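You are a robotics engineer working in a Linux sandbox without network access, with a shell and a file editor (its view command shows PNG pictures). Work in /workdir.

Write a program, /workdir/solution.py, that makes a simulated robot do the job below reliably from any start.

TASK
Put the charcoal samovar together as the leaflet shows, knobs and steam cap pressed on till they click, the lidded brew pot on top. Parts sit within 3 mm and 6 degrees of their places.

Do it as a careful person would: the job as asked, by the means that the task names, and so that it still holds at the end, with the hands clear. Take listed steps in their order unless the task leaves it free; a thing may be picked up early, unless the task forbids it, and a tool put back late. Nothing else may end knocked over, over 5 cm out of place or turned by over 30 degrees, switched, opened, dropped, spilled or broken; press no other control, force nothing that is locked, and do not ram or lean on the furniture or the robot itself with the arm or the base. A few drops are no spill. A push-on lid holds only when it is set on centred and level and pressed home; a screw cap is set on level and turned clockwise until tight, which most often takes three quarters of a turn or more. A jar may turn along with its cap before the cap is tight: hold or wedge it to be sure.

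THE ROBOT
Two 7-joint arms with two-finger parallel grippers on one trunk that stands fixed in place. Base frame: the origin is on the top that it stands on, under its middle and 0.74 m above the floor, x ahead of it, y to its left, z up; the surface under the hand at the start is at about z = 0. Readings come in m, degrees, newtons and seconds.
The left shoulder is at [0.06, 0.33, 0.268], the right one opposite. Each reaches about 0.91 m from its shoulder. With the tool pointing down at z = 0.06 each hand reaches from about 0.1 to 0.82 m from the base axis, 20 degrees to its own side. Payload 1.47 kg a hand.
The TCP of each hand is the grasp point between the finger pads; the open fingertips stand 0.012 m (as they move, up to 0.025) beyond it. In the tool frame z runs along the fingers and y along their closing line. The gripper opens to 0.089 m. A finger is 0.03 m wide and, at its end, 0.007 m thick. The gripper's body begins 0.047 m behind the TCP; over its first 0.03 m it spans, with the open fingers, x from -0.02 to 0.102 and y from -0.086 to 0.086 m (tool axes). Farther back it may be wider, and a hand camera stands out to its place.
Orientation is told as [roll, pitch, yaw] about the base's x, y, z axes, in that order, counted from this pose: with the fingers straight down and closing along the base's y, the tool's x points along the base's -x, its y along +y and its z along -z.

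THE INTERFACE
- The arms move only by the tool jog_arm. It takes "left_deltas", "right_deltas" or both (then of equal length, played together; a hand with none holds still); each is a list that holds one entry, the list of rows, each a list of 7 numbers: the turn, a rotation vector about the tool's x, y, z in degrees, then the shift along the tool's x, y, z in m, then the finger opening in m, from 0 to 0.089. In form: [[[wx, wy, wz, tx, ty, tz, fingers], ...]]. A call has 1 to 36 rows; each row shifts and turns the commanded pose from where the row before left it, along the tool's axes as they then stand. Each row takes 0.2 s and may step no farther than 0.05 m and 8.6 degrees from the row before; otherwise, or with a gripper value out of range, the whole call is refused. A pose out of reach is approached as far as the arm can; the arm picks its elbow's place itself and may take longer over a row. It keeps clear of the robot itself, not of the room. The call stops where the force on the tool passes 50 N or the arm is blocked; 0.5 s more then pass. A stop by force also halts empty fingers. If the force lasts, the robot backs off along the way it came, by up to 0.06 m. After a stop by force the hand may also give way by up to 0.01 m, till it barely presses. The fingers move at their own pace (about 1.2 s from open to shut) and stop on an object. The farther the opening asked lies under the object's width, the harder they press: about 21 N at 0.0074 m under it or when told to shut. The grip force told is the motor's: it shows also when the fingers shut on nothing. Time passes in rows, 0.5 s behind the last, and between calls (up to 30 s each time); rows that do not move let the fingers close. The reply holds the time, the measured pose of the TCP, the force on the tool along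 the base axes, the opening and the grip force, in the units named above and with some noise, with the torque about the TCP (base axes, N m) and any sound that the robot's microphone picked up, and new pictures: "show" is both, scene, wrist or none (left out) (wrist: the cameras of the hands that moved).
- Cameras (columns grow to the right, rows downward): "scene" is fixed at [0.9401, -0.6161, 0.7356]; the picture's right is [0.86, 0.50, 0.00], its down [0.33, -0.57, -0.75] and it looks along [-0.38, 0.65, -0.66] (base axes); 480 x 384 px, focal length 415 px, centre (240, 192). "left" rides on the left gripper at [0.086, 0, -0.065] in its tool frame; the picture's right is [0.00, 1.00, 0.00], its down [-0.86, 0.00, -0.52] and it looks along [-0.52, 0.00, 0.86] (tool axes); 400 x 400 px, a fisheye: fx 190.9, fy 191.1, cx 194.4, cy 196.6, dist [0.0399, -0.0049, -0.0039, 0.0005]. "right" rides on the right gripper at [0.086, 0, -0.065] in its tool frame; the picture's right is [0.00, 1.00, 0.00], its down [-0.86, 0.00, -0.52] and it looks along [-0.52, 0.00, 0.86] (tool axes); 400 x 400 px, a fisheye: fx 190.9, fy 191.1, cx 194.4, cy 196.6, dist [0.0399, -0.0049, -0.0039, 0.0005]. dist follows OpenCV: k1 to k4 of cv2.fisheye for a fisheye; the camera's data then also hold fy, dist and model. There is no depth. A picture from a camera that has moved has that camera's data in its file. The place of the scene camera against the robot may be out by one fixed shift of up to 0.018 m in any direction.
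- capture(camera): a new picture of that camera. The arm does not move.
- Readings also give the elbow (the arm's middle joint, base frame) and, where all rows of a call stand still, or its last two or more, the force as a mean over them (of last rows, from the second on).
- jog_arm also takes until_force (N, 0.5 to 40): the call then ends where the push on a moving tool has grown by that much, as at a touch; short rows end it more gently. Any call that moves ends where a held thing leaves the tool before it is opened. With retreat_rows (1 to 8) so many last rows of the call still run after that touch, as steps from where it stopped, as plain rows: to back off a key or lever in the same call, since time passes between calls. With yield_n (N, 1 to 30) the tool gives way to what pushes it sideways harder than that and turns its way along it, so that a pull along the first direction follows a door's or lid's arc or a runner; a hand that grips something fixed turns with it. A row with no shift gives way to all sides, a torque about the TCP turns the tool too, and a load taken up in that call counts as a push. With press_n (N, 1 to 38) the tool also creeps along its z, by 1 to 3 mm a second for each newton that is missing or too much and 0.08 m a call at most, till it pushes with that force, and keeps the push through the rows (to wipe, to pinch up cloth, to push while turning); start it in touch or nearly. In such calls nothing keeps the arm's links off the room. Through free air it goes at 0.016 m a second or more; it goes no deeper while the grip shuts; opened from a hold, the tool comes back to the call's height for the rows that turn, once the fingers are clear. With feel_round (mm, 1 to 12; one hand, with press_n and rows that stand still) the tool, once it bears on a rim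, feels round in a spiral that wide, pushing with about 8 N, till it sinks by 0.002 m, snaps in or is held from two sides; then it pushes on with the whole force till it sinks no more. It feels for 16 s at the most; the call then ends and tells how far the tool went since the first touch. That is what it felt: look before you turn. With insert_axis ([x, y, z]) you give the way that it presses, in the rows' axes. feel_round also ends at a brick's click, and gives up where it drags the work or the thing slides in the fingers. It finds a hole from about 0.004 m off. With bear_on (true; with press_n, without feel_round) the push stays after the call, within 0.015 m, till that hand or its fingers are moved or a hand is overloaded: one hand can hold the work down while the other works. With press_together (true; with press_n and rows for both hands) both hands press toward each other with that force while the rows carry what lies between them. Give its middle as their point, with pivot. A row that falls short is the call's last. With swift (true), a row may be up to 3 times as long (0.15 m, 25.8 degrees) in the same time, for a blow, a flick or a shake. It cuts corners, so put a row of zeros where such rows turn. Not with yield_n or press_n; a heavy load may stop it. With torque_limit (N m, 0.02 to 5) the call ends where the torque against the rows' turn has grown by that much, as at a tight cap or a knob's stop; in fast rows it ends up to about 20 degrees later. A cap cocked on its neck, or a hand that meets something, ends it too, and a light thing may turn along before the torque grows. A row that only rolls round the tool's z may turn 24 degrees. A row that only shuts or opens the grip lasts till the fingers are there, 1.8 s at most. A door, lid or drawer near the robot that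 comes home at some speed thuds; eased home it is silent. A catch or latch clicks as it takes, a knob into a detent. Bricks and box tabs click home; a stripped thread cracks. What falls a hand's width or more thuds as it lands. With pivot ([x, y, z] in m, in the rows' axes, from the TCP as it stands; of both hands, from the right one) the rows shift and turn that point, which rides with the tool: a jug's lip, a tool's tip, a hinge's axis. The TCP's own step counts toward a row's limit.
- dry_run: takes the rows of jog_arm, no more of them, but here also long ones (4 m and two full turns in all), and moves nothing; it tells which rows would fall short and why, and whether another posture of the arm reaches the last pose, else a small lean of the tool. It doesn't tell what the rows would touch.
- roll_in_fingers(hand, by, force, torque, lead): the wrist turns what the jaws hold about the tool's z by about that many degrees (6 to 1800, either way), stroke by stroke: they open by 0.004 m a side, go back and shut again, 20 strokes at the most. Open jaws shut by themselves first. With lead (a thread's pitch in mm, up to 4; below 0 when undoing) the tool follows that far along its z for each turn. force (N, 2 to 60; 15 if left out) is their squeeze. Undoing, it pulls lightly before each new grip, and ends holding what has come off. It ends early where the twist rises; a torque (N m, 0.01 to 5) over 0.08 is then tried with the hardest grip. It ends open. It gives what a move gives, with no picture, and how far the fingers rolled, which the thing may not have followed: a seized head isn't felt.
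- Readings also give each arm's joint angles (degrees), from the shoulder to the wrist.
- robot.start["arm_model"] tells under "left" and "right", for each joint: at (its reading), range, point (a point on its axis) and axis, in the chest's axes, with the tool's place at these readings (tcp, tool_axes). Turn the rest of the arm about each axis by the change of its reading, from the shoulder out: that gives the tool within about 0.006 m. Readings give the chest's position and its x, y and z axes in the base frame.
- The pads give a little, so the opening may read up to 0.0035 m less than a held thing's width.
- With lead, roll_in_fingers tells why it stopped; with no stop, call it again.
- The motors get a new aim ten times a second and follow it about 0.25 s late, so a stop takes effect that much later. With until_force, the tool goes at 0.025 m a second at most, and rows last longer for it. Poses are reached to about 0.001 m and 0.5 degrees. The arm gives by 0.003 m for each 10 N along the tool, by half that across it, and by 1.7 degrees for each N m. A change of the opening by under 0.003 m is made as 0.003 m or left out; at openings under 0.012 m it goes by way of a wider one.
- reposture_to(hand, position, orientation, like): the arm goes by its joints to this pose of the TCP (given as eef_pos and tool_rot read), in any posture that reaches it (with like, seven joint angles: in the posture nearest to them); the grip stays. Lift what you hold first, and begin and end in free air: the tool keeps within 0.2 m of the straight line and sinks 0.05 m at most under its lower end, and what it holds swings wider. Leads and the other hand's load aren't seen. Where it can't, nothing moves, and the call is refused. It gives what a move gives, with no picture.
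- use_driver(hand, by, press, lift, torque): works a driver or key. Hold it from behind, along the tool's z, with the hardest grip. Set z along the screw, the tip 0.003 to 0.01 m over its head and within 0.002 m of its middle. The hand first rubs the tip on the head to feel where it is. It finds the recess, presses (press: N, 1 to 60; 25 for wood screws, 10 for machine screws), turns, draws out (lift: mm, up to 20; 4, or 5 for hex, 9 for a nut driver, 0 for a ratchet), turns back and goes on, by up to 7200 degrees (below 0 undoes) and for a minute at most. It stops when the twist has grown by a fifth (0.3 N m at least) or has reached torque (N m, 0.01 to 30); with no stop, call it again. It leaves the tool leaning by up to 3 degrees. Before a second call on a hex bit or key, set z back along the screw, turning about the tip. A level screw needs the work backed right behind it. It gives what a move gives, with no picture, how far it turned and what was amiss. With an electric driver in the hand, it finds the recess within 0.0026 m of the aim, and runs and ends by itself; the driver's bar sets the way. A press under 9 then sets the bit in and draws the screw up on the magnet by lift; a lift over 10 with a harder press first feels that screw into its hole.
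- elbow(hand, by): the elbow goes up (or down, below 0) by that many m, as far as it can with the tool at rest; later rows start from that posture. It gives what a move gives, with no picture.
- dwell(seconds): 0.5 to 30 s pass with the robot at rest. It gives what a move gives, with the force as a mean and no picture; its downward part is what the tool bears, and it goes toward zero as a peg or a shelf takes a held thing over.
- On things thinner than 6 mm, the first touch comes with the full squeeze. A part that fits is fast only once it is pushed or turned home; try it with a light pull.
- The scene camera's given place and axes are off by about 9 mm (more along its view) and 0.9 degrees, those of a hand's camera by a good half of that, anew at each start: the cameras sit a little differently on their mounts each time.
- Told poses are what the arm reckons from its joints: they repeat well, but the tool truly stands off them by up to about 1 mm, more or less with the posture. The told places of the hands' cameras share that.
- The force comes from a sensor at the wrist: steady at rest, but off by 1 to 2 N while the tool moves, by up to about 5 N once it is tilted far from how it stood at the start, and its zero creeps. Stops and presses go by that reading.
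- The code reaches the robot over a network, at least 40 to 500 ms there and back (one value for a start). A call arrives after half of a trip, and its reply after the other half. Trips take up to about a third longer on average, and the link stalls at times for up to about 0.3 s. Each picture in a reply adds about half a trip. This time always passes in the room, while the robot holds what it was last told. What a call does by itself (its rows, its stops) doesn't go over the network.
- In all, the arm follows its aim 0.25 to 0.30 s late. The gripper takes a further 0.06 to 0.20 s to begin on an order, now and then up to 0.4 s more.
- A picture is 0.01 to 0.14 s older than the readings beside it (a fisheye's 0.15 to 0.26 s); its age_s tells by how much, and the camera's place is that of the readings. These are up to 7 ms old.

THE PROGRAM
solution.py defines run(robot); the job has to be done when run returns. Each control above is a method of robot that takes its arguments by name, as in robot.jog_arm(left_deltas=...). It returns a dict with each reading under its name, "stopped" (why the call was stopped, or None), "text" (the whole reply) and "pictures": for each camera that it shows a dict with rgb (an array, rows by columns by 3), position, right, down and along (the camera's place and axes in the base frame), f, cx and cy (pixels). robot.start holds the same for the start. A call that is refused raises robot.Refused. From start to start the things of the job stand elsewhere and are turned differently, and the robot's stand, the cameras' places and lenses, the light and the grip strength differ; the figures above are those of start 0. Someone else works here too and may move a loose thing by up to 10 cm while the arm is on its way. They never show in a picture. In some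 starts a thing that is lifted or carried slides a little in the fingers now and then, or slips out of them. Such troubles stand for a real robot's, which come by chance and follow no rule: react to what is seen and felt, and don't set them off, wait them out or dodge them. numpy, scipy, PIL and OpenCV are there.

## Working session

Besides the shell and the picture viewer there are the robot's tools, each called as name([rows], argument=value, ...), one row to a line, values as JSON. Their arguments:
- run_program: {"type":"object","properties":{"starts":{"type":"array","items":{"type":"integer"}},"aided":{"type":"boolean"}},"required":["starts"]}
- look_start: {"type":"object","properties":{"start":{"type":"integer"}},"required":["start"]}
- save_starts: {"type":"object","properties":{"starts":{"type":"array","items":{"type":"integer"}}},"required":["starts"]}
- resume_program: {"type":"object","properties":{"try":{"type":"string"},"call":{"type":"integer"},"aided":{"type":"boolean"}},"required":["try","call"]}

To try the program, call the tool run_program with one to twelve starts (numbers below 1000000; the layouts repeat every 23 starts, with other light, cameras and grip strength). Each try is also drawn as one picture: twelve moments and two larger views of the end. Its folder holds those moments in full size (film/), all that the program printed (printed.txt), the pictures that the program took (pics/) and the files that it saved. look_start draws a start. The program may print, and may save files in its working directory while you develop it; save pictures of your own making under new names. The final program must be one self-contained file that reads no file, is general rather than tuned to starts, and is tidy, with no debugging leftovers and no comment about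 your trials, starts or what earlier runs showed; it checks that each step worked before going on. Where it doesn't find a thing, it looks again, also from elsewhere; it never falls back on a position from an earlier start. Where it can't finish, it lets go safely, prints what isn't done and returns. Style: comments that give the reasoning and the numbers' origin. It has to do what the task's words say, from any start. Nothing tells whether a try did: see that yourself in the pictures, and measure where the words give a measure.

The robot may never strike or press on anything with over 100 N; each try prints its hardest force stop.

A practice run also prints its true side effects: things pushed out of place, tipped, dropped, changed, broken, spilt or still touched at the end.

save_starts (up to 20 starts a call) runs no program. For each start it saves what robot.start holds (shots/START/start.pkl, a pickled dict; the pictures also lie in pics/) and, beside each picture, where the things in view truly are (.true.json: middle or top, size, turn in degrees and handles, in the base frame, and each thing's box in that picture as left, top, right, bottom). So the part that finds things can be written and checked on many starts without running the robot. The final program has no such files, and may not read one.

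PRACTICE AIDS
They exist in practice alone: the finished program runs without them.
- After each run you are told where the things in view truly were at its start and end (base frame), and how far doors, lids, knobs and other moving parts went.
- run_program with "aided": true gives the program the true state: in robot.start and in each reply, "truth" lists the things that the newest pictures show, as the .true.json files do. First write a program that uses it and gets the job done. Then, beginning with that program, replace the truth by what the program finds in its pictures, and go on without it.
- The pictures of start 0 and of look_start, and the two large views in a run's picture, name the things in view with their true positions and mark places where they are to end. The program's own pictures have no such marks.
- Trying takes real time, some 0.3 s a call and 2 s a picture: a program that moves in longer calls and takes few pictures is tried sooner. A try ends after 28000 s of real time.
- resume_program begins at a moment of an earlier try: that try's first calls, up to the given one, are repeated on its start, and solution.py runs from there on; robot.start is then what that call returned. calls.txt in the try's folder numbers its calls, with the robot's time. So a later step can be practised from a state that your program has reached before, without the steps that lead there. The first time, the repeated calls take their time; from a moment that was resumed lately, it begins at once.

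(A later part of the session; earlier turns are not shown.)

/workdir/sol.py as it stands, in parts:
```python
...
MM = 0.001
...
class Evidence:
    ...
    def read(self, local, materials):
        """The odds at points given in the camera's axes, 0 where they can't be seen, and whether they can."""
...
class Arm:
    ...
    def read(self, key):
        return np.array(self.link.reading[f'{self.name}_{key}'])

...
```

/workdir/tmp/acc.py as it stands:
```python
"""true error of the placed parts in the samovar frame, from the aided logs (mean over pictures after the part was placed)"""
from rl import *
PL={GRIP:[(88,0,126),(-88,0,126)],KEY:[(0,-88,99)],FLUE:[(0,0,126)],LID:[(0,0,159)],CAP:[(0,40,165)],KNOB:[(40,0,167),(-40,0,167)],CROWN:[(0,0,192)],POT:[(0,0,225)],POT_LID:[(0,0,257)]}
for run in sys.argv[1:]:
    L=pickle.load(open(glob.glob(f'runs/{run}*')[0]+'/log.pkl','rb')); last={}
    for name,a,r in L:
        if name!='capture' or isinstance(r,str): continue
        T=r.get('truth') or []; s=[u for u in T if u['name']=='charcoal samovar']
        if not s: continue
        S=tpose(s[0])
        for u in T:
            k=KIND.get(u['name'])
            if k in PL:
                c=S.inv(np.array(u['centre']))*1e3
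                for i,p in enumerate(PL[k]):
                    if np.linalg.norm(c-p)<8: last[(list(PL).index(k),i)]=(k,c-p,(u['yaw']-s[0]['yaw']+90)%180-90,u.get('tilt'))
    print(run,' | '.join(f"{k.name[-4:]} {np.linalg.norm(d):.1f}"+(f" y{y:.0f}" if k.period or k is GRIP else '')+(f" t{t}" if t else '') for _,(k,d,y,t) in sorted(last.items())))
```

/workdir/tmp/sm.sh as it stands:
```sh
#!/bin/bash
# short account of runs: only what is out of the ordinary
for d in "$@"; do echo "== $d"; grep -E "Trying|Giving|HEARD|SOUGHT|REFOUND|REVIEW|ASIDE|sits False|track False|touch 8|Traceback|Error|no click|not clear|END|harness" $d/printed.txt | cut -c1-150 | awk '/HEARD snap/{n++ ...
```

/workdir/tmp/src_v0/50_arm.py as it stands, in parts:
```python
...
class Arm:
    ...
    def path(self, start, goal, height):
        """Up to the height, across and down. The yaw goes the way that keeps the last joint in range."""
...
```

```bash
cd /workdir; cat src/10_geometry.py src/40_sight.py; cat build.sh dev.sh
```

```text
from collections import Counter, namedtuple
from copy import copy
from functools import cache, cached_property
from itertools import pairwise, product

import cv2
import numpy as np
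from scipy import ndimage
from scipy.spatial import KDTree
from scipy.spatial.transform import Rotation

MM = 0.001
X, Y, Z = np.eye(3)


# ---------------------------------------------------------------- geometry

def unit(v):
    return v / np.maximum(np.linalg.norm(v, axis=-1, keepdims=True), 1e-12)


def turn(vector):
    """Rotation matrix of a rotation vector in degrees."""
    return cv2.Rodrigues(np.radians(np.asarray(vector, float)))[0]


def turn_of(matrix):
    """Rotation vector, in degrees, of a rotation matrix."""
    return Rotation.from_matrix(matrix).as_rotvec(degrees=True)


def angle(a, b):
    return np.degrees(np.arccos(np.clip(unit(a) @ unit(b), -1, 1)))


def span(a, b):
    """The distance between points as seen from above."""
    return np.linalg.norm((a - b)[..., :2], axis=-1)


def heading(degrees):
    return turn(Z * degrees) @ X


def bearing(v):
    return np.degrees(np.arctan2(v[1], v[0]))


def swing(a, b):
    """The shortest rotation that takes direction a to direction b."""
    axis = np.cross(a, b)
    if np.linalg.norm(axis) < 1e-9:
        axis = np.cross(a, X if abs(a[0]) < 0.9 else Y)
    return turn(unit(axis) * angle(a, b))


class Pose:
    """A rigid placement: rotation R, then shift p."""

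    def __init__(self, p=(0, 0, 0), R=np.eye(3)):
        self.p, self.R = np.array(p, float), np.array(R, float)

    def __matmul__(self, other):
        return Pose(self(other.p), self.R @ other.R)

    def __call__(self, points):
        return np.asarray(points, float) @ self.R.T + self.p

    @property
    def inv(self):
        return Pose(-self.p @ self.R, self.R.T)

    @property
    def axis(self):
        return self.R[:, 2]

    def shifted(self, by):
        return Pose(self.p + by, self.R)

    def nudged(self, step, about=(0, 0, 0)):
        """Shifted by step[:3] and turned by step[3:], in the outer frame's axes, about a point of its own."""
        R = turn(step[3:]) @ self.R
        return Pose(self(about) + step[:3] - R @ about, R)


# ---------------------------------------------------------------- solid models

WOOD, BRASS, BLACK, BROWN, COPPER, WHITE, BLUE, TIN, FLOOR = range(9)


class Lathe:
    """A solid of revolution. The profile is (radius, height) in mm, counterclockwise round the material;
    a third entry changes the material from that corner on."""

    def __init__(self, material, profile, at=(0, 0, 0), axis=Z):
        self.frame = Pose(np.array(at) * MM, swing(Z, unit(np.array(axis, float))))
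        self.corners = np.array([c[:2] for c in profile]) * MM
        self.materials = []
        for corner in profile[:-1]:
            material = corner[2] if len(corner) > 2 else material
            self.materials.append(material)

    def moved(self, pose):
        lathe = copy(self)
        lathe.frame = pose @ self.frame
        return lathe


class Prism:
    """A convex quadrangle (x, z in mm) drawn out from y0 to y1, then turned by R."""

    def __init__(self, material, polygon, y0, y1, R=np.eye(3)):
        self.material = material
        self.ends = [np.array([(x, y, z) for x, z in polygon]) * MM @ R.T for y in (y0, y1)]
        along = unit(self.ends[1][0] - self.ends[0][0])
        sides = unit(np.cross(along, np.roll(self.ends[0], -1, 0) - self.ends[0]))
        sides *= np.sign(((self.ends[0] - self.ends[0].mean(0)) * sides).sum(1))[:, None]
        self.normals = np.vstack([sides, -along, along])
        self.offsets = (self.normals * np.vstack([self.ends[0], self.ends[0][0], self.ends[1][0]])).sum(1)
        near, far = self.ends
        self.faces = [(near[k - 1], near[k], far[k], far[k - 1]) for k in (1, 2, 3, 0)] + self.ends


def rod(material, radius, start, end):
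    axis = np.subtract(end, start)
    length = np.linalg.norm(axis)
    return Lathe(material, [(0, 0), (radius, 0), (radius, length), (0, length)], start, axis)


def block(material, low, high):
    return Prism(material, [(low[0], low[2]), (high[0], low[2]), (high[0], high[2]), (low[0], high[2])],
                 low[1], high[1])


def spread(length, spacing, least=1):
    """Evenly spaced fractions of a line, none at its ends."""
    n = max(least, int(length / spacing + 0.37))
    return (np.arange(n) + 0.5) / n


class Shape:
    """A union of lathes and prisms that can tell its edges from a viewpoint and be hit by rays."""

    def __init__(self, pieces, spacing=1.5):
        self.pieces, self.spacing = pieces, spacing * MM
        self.prisms = [p for p in pieces if isinstance(p, Prism)]
        cones, rims = [], []
        for lathe in pieces:
            if isinstance(lathe, Lathe):
                self._add_lathe(lathe, cones, rims)
        for prism in self.prisms:
            self._add_prism(prism, rims)
        self.origins = np.array([c[0].p for c in cones]).reshape(-1, 3)
        self.frames = np.array([c[0].R for c in cones]).reshape(-1, 3, 3)
        self.starts, self.ends, self.slopes = (np.array([c[k] for c in cones]).reshape(-1, 2) for k in (1, 2, 3))
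        self.materials = np.array([c[4] for c in cones] + [p.material for p in self.prisms])
        self.rims = [np.concatenate(column) for column in zip(*rims)]
        runs = [spread(np.linalg.norm(c[2] - c[1]), self.spacing) for c in cones]
        self.limb_cone = np.repeat(np.arange(len(cones)), [len(r) for r in runs]).astype(int)
        self.limb_run = np.concatenate(runs + [[]])

    def _add_lathe(self, lathe, cones, rims):
        steps = unit(np.diff(lathe.corners, axis=0))
        slopes = np.column_stack([steps[:, 1], -steps[:, 0]])
        for k, material in enumerate(lathe.materials):
            cones.append((lathe.frame, lathe.corners[k], lathe.corners[k + 1], slopes[k], material))
            r, z = lathe.corners[k]
            if r > 0:
                phi = 2 * np.pi * spread(2 * np.pi * r, self.spacing, 12)
                out = np.column_stack([np.cos(phi), np.sin(phi), 0 * phi]) @ lathe.frame.R.T
                axis = lathe.frame.axis
                sharp = slopes[k] @ slopes[k - 1] < 0.8 or material != lathe.materials[k - 1]
                rims.append((lathe.frame.p + r * out + z * axis, np.cross(axis, out),
                             *(s[0] * out + s[1] * axis for s in (slopes[k - 1], slopes[k])),
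                             np.full(len(phi), sharp)))

    def _add_prism(self, prism, rims):
        n = len(prism.ends[0])
        for k in range(n):
            lines = [(prism.ends[0][k], prism.ends[1][k], (k - 1) % n)]
            lines += [(prism.ends[e][k], prism.ends[e][(k + 1) % n], n + e) for e in (0, 1)]
            for a, b, other in lines:
                run = spread(np.linalg.norm(b - a), self.spacing)[:, None]
                ones = np.ones_like(run)
                rims.append((a + run * (b - a), ones * unit(b - a), ones * prism.normals[k],
                             ones * prism.normals[other], np.full(len(run), True)))

    def edges(self, eye):
        """Points, tangents and validity of all creases and contours, hidden ones included."""
        points, tangents, first, second, sharp = self.rims
        front = [((eye - points) * normal).sum(1) > 0 for normal in (first, second)]
        found = [(points, tangents, (front[0] != front[1]) | (sharp & front[0]))]
        # On a cone the contour lies at the two azimuths where the normal is square to the line of sight.
        local = np.einsum('sij,si->sj', self.frames, eye - self.origins)
        cosine = (((self.slopes * self.starts).sum(1) - self.slopes[:, 1] * local[:, 2])
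                  / (self.slopes[:, 0] * np.hypot(local[:, 0], local[:, 1]) + 1e-12))
        c = self.limb_cone
        step = (self.ends - self.starts)[c]
        place = self.starts[c] + self.limb_run[:, None] * step
        for side in (-1, 1):
            phi = np.arctan2(local[:, 1], local[:, 0]) + side * np.arccos(np.clip(cosine, -1, 1))
            out = (self.frames[:, :, 0] * np.cos(phi)[:, None] + self.frames[:, :, 1] * np.sin(phi)[:, None])[c]
            axis = self.frames[c, :, 2]
            found.append((self.origins[c] + place[:, :1] * out + place[:, 1:] * axis,
                          unit(step[:, :1] * out + step[:, 1:] * axis), np.abs(cosine[c]) < 1))
        return [np.concatenate(column) for column in zip(*found)]

    def cast(self, eye, rays):
        """Distance to the first hit of each ray from the eye (inf for a miss), and the material there."""
        hits = []
        if len(self.origins):
            axes, off = self.frames[:, :, 2], eye - self.origins
            z0, dz = (off * axes).sum(1), rays @ axes.T
            a, b, c = 1 - dz * dz, rays @ off.T - z0 * dz, (off * off).sum(1) - z0 * z0
            nr, nz = self.slopes.T
            rest = (self.slopes * self.starts).sum(1) - nz * z0
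            qa, qb = nr * nr * a - (nz * dz) ** 2, nr * nr * b + rest * nz * dz
            root = np.sqrt(np.maximum(qb * qb - qa * (nr * nr * c - rest * rest), 0))
            t = (-qb + np.array([-1, 1])[:, None, None] * root) / np.where(np.abs(qa) < 1e-14, 1e-14, qa)
            dr = np.sqrt(np.maximum((a * t + 2 * b) * t + c, 0)) - self.starts[:, 0]
            dh = z0 + t * dz - self.starts[:, 1]
            run = nr * dh - nz * dr
            good = (t > 0) & (np.abs(nr * dr + nz * dh) < 1e-6) & (run >= 0)
            good &= run <= np.linalg.norm(self.ends - self.starts, axis=1)
            hits.append(np.where(good, t, np.inf).min(0))
        for prism in self.prisms:
            speed = rays @ prism.normals.T + 1e-15
            t = (prism.offsets - prism.normals @ eye) / speed
            enter, leave = np.where(speed < 0, t, 0).max(1), np.where(speed > 0, t, np.inf).min(1)
            hits.append(np.where((enter < leave) & (enter > 0), enter, np.inf)[:, None])
        hits = np.hstack(hits)
        distance = hits.min(1)
        return distance, np.where(np.isfinite(distance), self.materials[hits.argmin(1)], -1)

    def skin(self, spacing):
        """Points about that far apart on all faces, with their normals, areas and materials."""
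        patches = []
        for origin, frame, start, end, slope, material in zip(self.origins, self.frames, self.starts, self.ends,
                                                              self.slopes, self.materials):
            length = np.linalg.norm(end - start)
            runs = spread(length, spacing)
            for k, (r, z) in enumerate(start + runs[:, None] * (end - start)):
                phi = 2 * np.pi * (spread(2 * np.pi * r, spacing, 4) + 0.382 * (k + len(patches)))
                out = np.column_stack([np.cos(phi), np.sin(phi), 0 * phi]) @ frame.T
                patches.append((origin + r * out + z * frame[:, 2], slope[0] * out + slope[1] * frame[:, 2],
                                2 * np.pi * r * length / len(runs), material))
        for prism in self.prisms:
            for (a, b, c, d), normal in zip(prism.faces, prism.normals):
                u = spread(np.linalg.norm(b - a), spacing)[:, None, None]
                v = spread(np.linalg.norm(d - a), spacing)[None, :, None]
                points = ((1 - v) * (a + u * (b - a)) + v * (d + u * (c - d))).reshape(-1, 3)
                patches.append((points, np.tile(normal, (len(points), 1)),
                                np.linalg.norm(np.cross(c - a, d - b)) / 2, prism.material))
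        counts = np.array([len(patch[0]) for patch in patches])
        points, normals, areas, materials = zip(*patches)
        return np.vstack(points), np.vstack(normals), np.repeat(areas / counts, counts), np.repeat(materials, counts)
# ---------------------------------------------------------------- pictures

# Where things may lie: the part of the table top between the robot's feet and the far edge, x and y in m.
FIELD = np.array([(0.25, -0.58), (0.78, 0.52)])

# Colour clusters, measured on sample pictures under many lights. A colour is log R, log R/G and log G/B, less the
# same for the table's wood in that picture, which takes out the exposure and the colour cast.
# Each row: material, share, mean, and the lower triangle of the Cholesky factor of the scatter.
CLUSTERS = [
    (WOOD, 0.89, (0.03, -0.01, -0.01), (0.103, -0.025, 0.029, -0.010, 0.041, 0.041)),
    (WOOD, 0.11, (-0.34, 0.05, 0.03), (0.173, -0.014, 0.038, -0.019, 0.042, 0.043)),
    (FLOOR, 1.00, (-0.10, 0.17, 0.25), (0.099, -0.026, 0.030, -0.021, 0.028, 0.043)),
    (BRASS, 0.37, (-0.03, 0.06, 0.34), (0.220, -0.099, 0.057, -0.132, 0.146, 0.156)),
    (BRASS, 0.35, (-0.35, 0.26, 0.78), (0.136, -0.024, 0.092, -0.076, 0.174, 0.157)),
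    (BRASS, 0.18, (-0.54, 0.29, 0.78), (0.199, -0.031, 0.098, -0.030, 0.190, 0.207)),
    (BRASS, 0.09, (-0.87, 0.50, 1.03), (0.251, -0.065, 0.104, 0.281, -0.071, 0.184)),
    (BLACK, 0.49, (-1.11, -0.10, -0.20), (0.600, -0.032, 0.047, -0.046, 0.021, 0.053)),
    (BLACK, 0.33, (-1.19, 0.09, 0.03), (0.637, -0.047, 0.082, 0.006, 0.139, 0.113)),
    (BLACK, 0.18, (-2.02, 0.48, 0.03), (0.498, 0.125, 0.245, 0.327, -0.185, 0.122)),
    (BROWN, 0.73, (-0.56, 0.30, 0.17), (0.248, -0.108, 0.085, -0.116, 0.076, 0.103)),
    (BROWN, 0.27, (-1.00, 0.42, 0.40), (0.241, -0.078, 0.107, -0.015, 0.125, 0.194)),
    (COPPER, 0.32, (-0.23, 0.36, 0.29), (0.217, -0.175, 0.138, -0.198, 0.144, 0.075)),
    (COPPER, 0.68, (-0.27, 0.67, 0.73), (0.108, -0.019, 0.051, -0.027, 0.083, 0.075)),
    (WHITE, 0.78, (0.16, -0.16, -0.29), (0.116, -0.021, 0.032, -0.023, 0.031, 0.033)),
    (WHITE, 0.22, (-0.29, -0.04, -0.15), (0.260, -0.035, 0.062, -0.041, 0.089, 0.051)),
    (BLUE, 1.00, (-0.78, -0.13, -0.45), (0.482, 0.031, 0.137, 0.150, 0.155, 0.077)),
    (TIN, 1.00, (-1.53, -0.08, -0.11), (0.491, -0.018, 0.069, -0.019, 0.059, 0.087))]


def tones(rgb):
    """The 8 keeps the grain of dark pixels from swamping their colour."""
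    red, green, blue = np.moveaxis(np.log(rgb + np.float32(8)), -1, 0)
    return np.stack([red, red - green, green - blue], -1)


def likelihoods(colours):
    """The density of each colour under each material; the small constant stands for glints and reflections."""
    density = np.full((FLOOR + 1, len(colours)), 0.003, np.float32)
    for material, share, mean, (a, b, c, d, e, f) in CLUSTERS:
        z = (colours - np.float32(mean)) @ np.linalg.inv([(a, 0, 0), (b, c, 0), (d, e, f)]).T.astype(np.float32)
        density[material] += share / (15.7 * a * c * f) * np.exp(-0.5 * np.minimum((z * z).sum(1), 60))
    return density


def sample(image, pixels):
    """Bilinear values of an image at pixel positions of any array shape."""
    flat = pixels.reshape(-1, 2).astype(np.float32)
    grid = np.resize(flat, (len(flat) // 1024 + 1, 1024, 2)) if len(flat) else np.zeros((1, 1, 2), np.float32)
    values = cv2.remap(image, grid, None, cv2.INTER_LINEAR, borderMode=cv2.BORDER_REPLICATE)
    return values.reshape(-1, *image.shape[2:])[:len(flat)].reshape(pixels.shape[:-1] + image.shape[2:])


def lattice(low, high, step):
    """The points of a plane grid, as an array of rows by columns by (first, second coordinate)."""
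    return np.stack(np.meshgrid(*(np.arange(a, b, step) for a, b in zip(low, high))), -1)


def at_height(points, z):
    return np.concatenate([points[..., :2], np.full((*points.shape[:-1], 1), z)], -1)


class Camera:
    """How a hand camera truly sits, against where it is told to be."""

    def __init__(self):
        self.mount = Pose()


class View:
    """One picture of a hand camera, with the pose and the opening of that hand."""

    def __init__(self, picture, camera, tool, width):
        self.camera, self.tool, self.hand = camera, tool, hand_at(round(width, 4))
        u, _, vt = np.linalg.svd(np.column_stack([picture[k] for k in ('right', 'down', 'along')]))
        self.told = Pose(picture['position'], u @ vt)
        self.rgb = picture['rgb']
        self.image = self.rgb.astype(np.float32)
        self.size = np.array(self.rgb.shape[1::-1])
        self.focal = np.array([picture['f'], picture['fy']], np.float32)
        self.centre = np.array([picture['cx'], picture['cy']], np.float32)
        self.dist = [float(k) for k in picture['dist']]

    @property
    def pose(self):
        return self.told @ self.camera.mount

    def stretch(self, theta):
        k, t = self.dist, theta * theta
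        return 1 + t * (k[0] + t * (k[1] + t * (k[2] + t * k[3])))

    def pixels_of(self, local):
        """Where points given in the camera's own axes appear."""
        r = np.sqrt(local[..., 0] ** 2 + local[..., 1] ** 2) + 1e-9
        theta = np.minimum(np.arctan2(r, local[..., 2]), 1.6)
        return local[..., :2] * (theta * self.stretch(theta) / r)[..., None] * self.focal + self.centre

    def project(self, points):
        return self.pixels_of(self.pose.inv(points))

    def rays(self, pixels):
        m = (pixels - self.centre) / self.focal
        theta = r = np.maximum(np.linalg.norm(m, axis=-1, keepdims=True), 1e-12)
        for _ in range(4):
            theta = r / self.stretch(theta)
        return np.concatenate([m * np.sin(theta) / r, np.cos(theta)], -1) @ self.pose.R.T

    def shows(self, pixels):
        """The lens lights a circle of some 210 px; its rim is dim and smeared."""
        inside = (pixels > 3).all(-1) & (pixels < self.size - 4).all(-1)
        return inside & (np.linalg.norm(pixels - self.centre, axis=-1) < 200)

    def hand_depth(self, rays):
        return self.hand.cast(self.tool.inv(self.pose.p), rays @ self.tool.R)

    def depth(self, rays, things):
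        """How far each ray goes before the hand or one of the things stops it."""
        return np.min([self.hand_depth(rays)] + [thing.cast(self.pose.p, rays)[0] for thing in things], 0)

    @cached_property
    def wood(self):
        """The colour of the table: the median over the pixels that look at it, of those that could be wood."""
        pixels = lattice((0, 0), self.size, 5).reshape(-1, 2)
        rays = self.rays(pixels)
        spots = self.pose.p[:2] + rays[:, :2] * self.pose.p[2] / np.maximum(-rays[:, 2:], 0.01)
        colours = tones(sample(self.image, pixels))
        # Under any light the wood has log G/B between 0.2 and 0.5; brass lies above, white and black below.
        good = self.shows(pixels) & (abs(colours[:, 2] - 0.36) < 0.24) & (colours[:, 0] > 4)
        table = good & (spots > (0.1, -0.6)).all(1) & (spots < (0.73, 0.5)).all(1)
        return np.median(colours[table if table.sum() > 50 else good if good.any() else slice(None)], 0)


# ---------------------------------------------------------------- finding things by their colours

class Evidence:
    """What the colours in a picture say about a further thing, given those that are known.
    With a centre and a radius, only the part of the picture round that ball is used."""

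    def __init__(self, view, things, centre=None, radius=None):
        self.view, self.pose = view, view.pose
        low, high = np.zeros(2), view.size
        if centre is not None:
            outline = view.project(centre + radius * SIGHTS)
            low, high = np.clip(outline.min(0), 0, high - 2), np.clip(outline.max(0), 2, high)
        self.step = 1 if np.prod(high - low) < 150 ** 2 else 1.6
        self.corner = np.floor(low).astype(np.float32)
        pixels = lattice(self.corner, np.maximum(high, self.corner + 2), self.step)
        self.rows, self.columns = pixels.shape[:2]
        pixels = pixels.reshape(-1, 2)
        self.rays = view.rays(pixels)
        self.density = likelihoods(tones(sample(view.image, pixels)) - view.wood)
        # Where nothing is known, it is mostly wood, beyond the table the floor, and now and then anything else.
        spots = self.pose.p[0] + self.rays[:, 0] * self.pose.p[2] / np.maximum(-self.rays[:, 2], 0.01)
        self.rival = (0.6 * self.density[WOOD] + np.where(spots > 0.72, 0.4, 0.01) * self.density[FLOOR]
                      + 0.01 * self.density.sum(0) + 0.004)
        self.depth = np.where(view.shows(pixels), view.hand_depth(self.rays), 0)
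        self.depth[np.isfinite(self.depth)] = 0
        for thing in things:
            self.explain(thing)

    def explain(self, thing):
        """From now on the thing hides what is behind it, and its own colour is no news in front of it."""
        distance, material = thing.cast(self.pose.p, self.rays)
        hit = np.flatnonzero(distance < self.depth)
        self.depth[hit] = distance[hit] + 0.002
        if thing.kind is LEAFLET:  # printed in all colours
            self.rival[hit] = self.density[:, hit].max(0)
        else:
            self.rival[hit] = np.maximum(self.density[material[hit], hit], 0.3 * self.rival[hit])
        self.__dict__.pop('odds', None)

    @cached_property
    def odds(self):
        """From -1, surely not that material, to 1."""
        return (self.density - self.rival) / (self.density + self.rival)

    def read(self, local, materials):
        """The odds at points given in the camera's axes, 0 where they can't be seen, and whether they can."""
        column, row = np.moveaxis((self.view.pixels_of(local) - self.corner) / self.step + 0.5, -1, 0)
        inside = (column >= 0) & (column < self.columns) & (row >= 0) & (row < self.rows)
        index = (row.astype(int) * self.columns + column.astype(int)) * inside
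        seen = inside & (np.einsum('...i,...i', local, local) < self.depth[index] ** 2)
        return self.odds[materials, index] * seen, seen


def likeness(kind, middles, turns, evidence):
    """For each guess of where the thing's middle is and how it is turned: the odds summed over the area that it
    would cover in the pictures, and that area. Both are solid angles."""
    points, materials, shown = kind.dots
    points = (points - kind.middle).astype(np.float32)
    score, area = np.zeros((2, len(middles)))
    for e in evidence:
        sight = np.einsum('nij,ni->nj', turns, e.pose.p - middles)
        weight = shown[(sight @ SIGHTS.T).argmax(1)]
        local = points @ (turns.transpose(0, 2, 1) @ e.pose.R).astype(np.float32)
        odds, seen = e.read(local + e.pose.inv(middles).astype(np.float32)[:, None], materials)
        near = 1 / (sight * sight).sum(1)
        score += (weight * odds).sum(1) * near
        area += (weight * seen).sum(1) * near
    return score, area


def climb(kind, middles, turns, evidence, leeway, ground=None, rounds=9, keep=4):
    """Improve all guesses side by side by a pattern search whose steps shrink from the leeway, dropping the worst
    as it goes. With a ground, each guess is let down onto it. Gives things, the best first."""

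    def moved(steps):
        n, tries = steps.shape[:2]
        R = Rotation.from_rotvec(steps[..., 3:].reshape(-1, 3), degrees=True).as_matrix() @ np.repeat(turns, tries, 0)
        p = (middles[:, None] + steps[..., :3]).reshape(-1, 3)
        if ground:
            points = (kind.dots[0] - kind.middle) @ R.transpose(0, 2, 1) + p[:, None]
            p[:, 2] += (ground(points) - points[..., 2]).max(1)
        return p.reshape(n, tries, 3), R.reshape(n, tries, 3, 3), likeness(kind, p, R, evidence)[0].reshape(n, tries)

    middles, turns, scores = (a[:, 0] for a in moved(np.zeros((len(middles), 1, 6))))
    axes = np.diag(leeway)[(leeway > 0) & ((np.arange(6) != 2) | (ground is None))]
    for k in range(rounds):
        order = np.argsort(-scores)[:max(keep, int(20 * 0.65 ** k))]
        middles, turns, scores = middles[order], turns[order], scores[order]
        steps = axes * 0.78 ** k
        probes = moved(np.tile(np.vstack([steps, -steps]), (len(order), 1, 1)))
        ahead, behind = np.split(probes[2], 2, 1)
        bend = np.maximum(2 * scores[:, None] - ahead - behind, 0.5 * abs(ahead - behind) + 1e-12)
        leap = moved(((0.5 * (ahead - behind) / bend) @ steps)[:, None] * np.array([0.5, 1])[:, None])
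        options = [np.concatenate([a[:, None], b, c], 1) for a, b, c in zip((middles, turns, scores), probes, leap)]
        middles, turns, scores = (a[np.arange(len(order)), options[2].argmax(1)] for a in options)
    return [Thing(kind, Pose(middles[i] - turns[i] @ kind.middle, turns[i])) for i in np.argsort(-scores)]


def match(thing, evidence):
    """The thing's summed odds, and their mean over what should be seen of it: near 1 if it is there."""
    score, area = likeness(thing.kind, thing.middle[None], thing.pose.R[None], evidence)
    return score[0], score[0] / (area[0] + 1e-4)


# ---------------------------------------------------------------- fitting things by their edges

def outline(thing, view, others):
    """The thing's edges that show in the view: points, pixels, directions along and across, and weights."""
    shape, pose, eye = thing.kind.shape, thing.pose, view.pose.p
    points, tangents, valid = shape.edges(pose.inv(eye))
    points, tangents = pose(points[valid]), tangents[valid] @ pose.R.T
    pixels = view.project(points)
    run = (view.project(points + 0.1 * shape.spacing * tangents) - pixels) * 10
    length, distance = np.linalg.norm(run, axis=1), np.linalg.norm(points - eye, axis=1)
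    keep = view.shows(pixels) & (length > 0.2)
    keep[keep] = thing.cast(eye, unit(points[keep] - eye))[0] > distance[keep] - 0.0003
    points, pixels, along, length, distance = points[keep], pixels[keep], unit(run[keep]), length[keep], distance[keep]
    across = along[:, ::-1] * (1, -1)
    sides = [view.rays(pixels + s * across) for s in (-1.5, 1.5)]
    keep = np.minimum(*(view.depth(rays, others) for rays in sides)) > distance - 0.001
    # An edge between two materials is sure to show; one within a material only by the shading.
    border = np.not_equal(*(thing.cast(eye, rays)[1] for rays in sides))
    weights = np.minimum(length, 1.5) / 1.5 * np.where(border, 1, 0.25)
    return points[keep], pixels[keep], along[keep], across[keep], weights[keep]


def find_edges(view, pixels, along, across, reach):
    """The offset (px) of the nearby colour step across each model edge, and how clear it is, from 0 to 1."""
    offsets = np.arange(-reach - 1.25, reach + 1.3, 0.5)
    line = pixels[:, None] + offsets[:, None] * across[:, None]
    profile = sum(sample(view.image, line + k * along[:, None]) for k in (-1, 0, 1)) / 3
    step = np.linalg.norm(profile[:, 3:] - profile[:, :-3], axis=2)
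    offsets = offsets[2:-3] + 0.25
    before, here, after = step[:, :-2], step[:, 1:-1], step[:, 2:]
    peaks = here * (here >= before) * (here > after)
    best = np.arange(len(step)), (peaks * np.exp(-0.85 * (offsets / reach) ** 2)).argmax(1)
    fine = 0.25 * (before - after)[best] / np.minimum((before - 2 * here + after)[best], -1e-6)
    # Grain gives steps of up to some 10 grey levels; 35 is a plain edge.
    return offsets[best[1]] + np.clip(fine, -0.25, 0.25), np.minimum(peaks[best] / 35, 1) * (peaks[best] > 10)


def support(thing, views, others):
    """The share of the thing's edges that lie on edges in the pictures, and how much edge (px) was in view."""
    found = total = 0.0
    for view in views:
        _, pixels, along, across, weights = outline(thing, view, others)
        offsets, clarity = find_edges(view, pixels, along, across, 2)
        found += (weights * clarity * np.exp(-0.5 * (offsets / 0.7) ** 2)).sum()
        total += weights.sum()
    return found / (total + 1), 1.5 * total


def fit(thing, views, others, leeway, reaches=(4, 3, 2, 1.5), axes=np.eye(3), pivot=None, calibrate=False):
    """The thing moved so that its edges lie on those in the pictures. leeway tells how far it may well be off,
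    along (m) and about (degrees) the axes, which run through its middle or a pivot in its own frame.
    With calibrate, the mounts of the cameras are corrected as well."""
    thing, pivot = Thing(thing.kind, thing.pose), thing.kind.middle if pivot is None else pivot
    cameras = list(dict.fromkeys(view.camera for view in views)) if calibrate else []
    # The mounts are said to be off by about 5 mm and half a degree.
    prior = np.maximum(np.concatenate([leeway] + [[0.006] * 3 + [0.8] * 3] * len(cameras)), 1e-7)
    gone = np.zeros(len(prior))
    for reach in reaches:
        slopes, errors, weights = [], [], []
        for view in views:
            points, pixels, along, across, weight = outline(thing, view, others)
            offsets, clarity = find_edges(view, pixels, along, across, reach)
            pull = np.column_stack([((view.project(points + 1e-5 * d) - pixels) * across).sum(1) for d in np.eye(3)]) * 1e5
            slope = [pull @ axes, np.radians(np.cross(points - thing.pose(pivot), pull)) @ axes]
            for camera in cameras:
                own = -view.told.R * (camera is view.camera)
                slope += [pull @ own, np.radians(np.cross(points - view.pose.p, pull)) @ own]
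            slopes.append(np.hstack(slope) * prior)
            errors.append(offsets)
            weights.append(weight * clarity ** 2)
        slope, error, weight = np.vstack(slopes), np.concatenate(errors), np.concatenate(weights)
        scale, step = max(0.5, reach / 3), np.zeros(len(prior))
        for _ in range(6):
            # Geman-McClure weights drop the wrong edges; neighbours err together, so four count as one.
            w = weight / (1 + ((error - slope @ step) / scale) ** 2) ** 2 / (4 * scale ** 2)
            step = np.linalg.solve((slope.T * w) @ slope + np.eye(len(prior)), (slope.T * w) @ error - gone)
        gone += step
        step = (step * prior).reshape(-1, 6)
        thing.pose = thing.pose.nudged((step[0].reshape(2, 3) @ axes.T).ravel(), pivot)
        for camera, change in zip(cameras, step[1:]):
            camera.mount = camera.mount.nudged(change)
    return thing
#!/bin/bash
cd /workdir; python3 - <<'P'
import glob
open('sol.py','w').write('\n\n'.join(open(f).read().rstrip('\n')+'\n' for f in sorted(glob.glob('src/*.py'))))
P
#!/bin/bash
cd /workdir; ./build.sh; cat sol.py tmp/harness.py > solution.py
```

```bash
cd /workdir && cat > tmp/e1.py <<'EOF'
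import sys
sys.path.insert(0,'tmp'); from ed import *
s=open('src/10_geometry.py').read()
open('src/10_geometry.py','w').write('''"""Puts the charcoal samovar together in the leaflet's order: grips and tap key, flue, ring lid, steam cap and knobs,
crown, brew pot and its lid.

Every thing has a solid model. The hand cameras find it by its colours and place it by its edges, after their mounts
have been corrected on the samovar. A planner picks the arm and the grasp; a part that is tipped over or badly placed
is first put down somewhere better. Each part is lined up by pictures, lowered till it touches, and then checked: by
sight, or by its click. Whatever goes amiss makes the program look again and repeat the step.

Lengths are in m and angles in degrees, unless a comment or the factor MM says otherwise.
"""

'''+s)
EOF
./py tmp/e1.py; ./dev.sh; awk 'length>125' sol.py | wc -l; awk 'length>120' sol.py | wc -l; python3 -m pyflakes sol.py 2>&1 | head
```

```text
5
22
python3.13: No module named pyflakes
```

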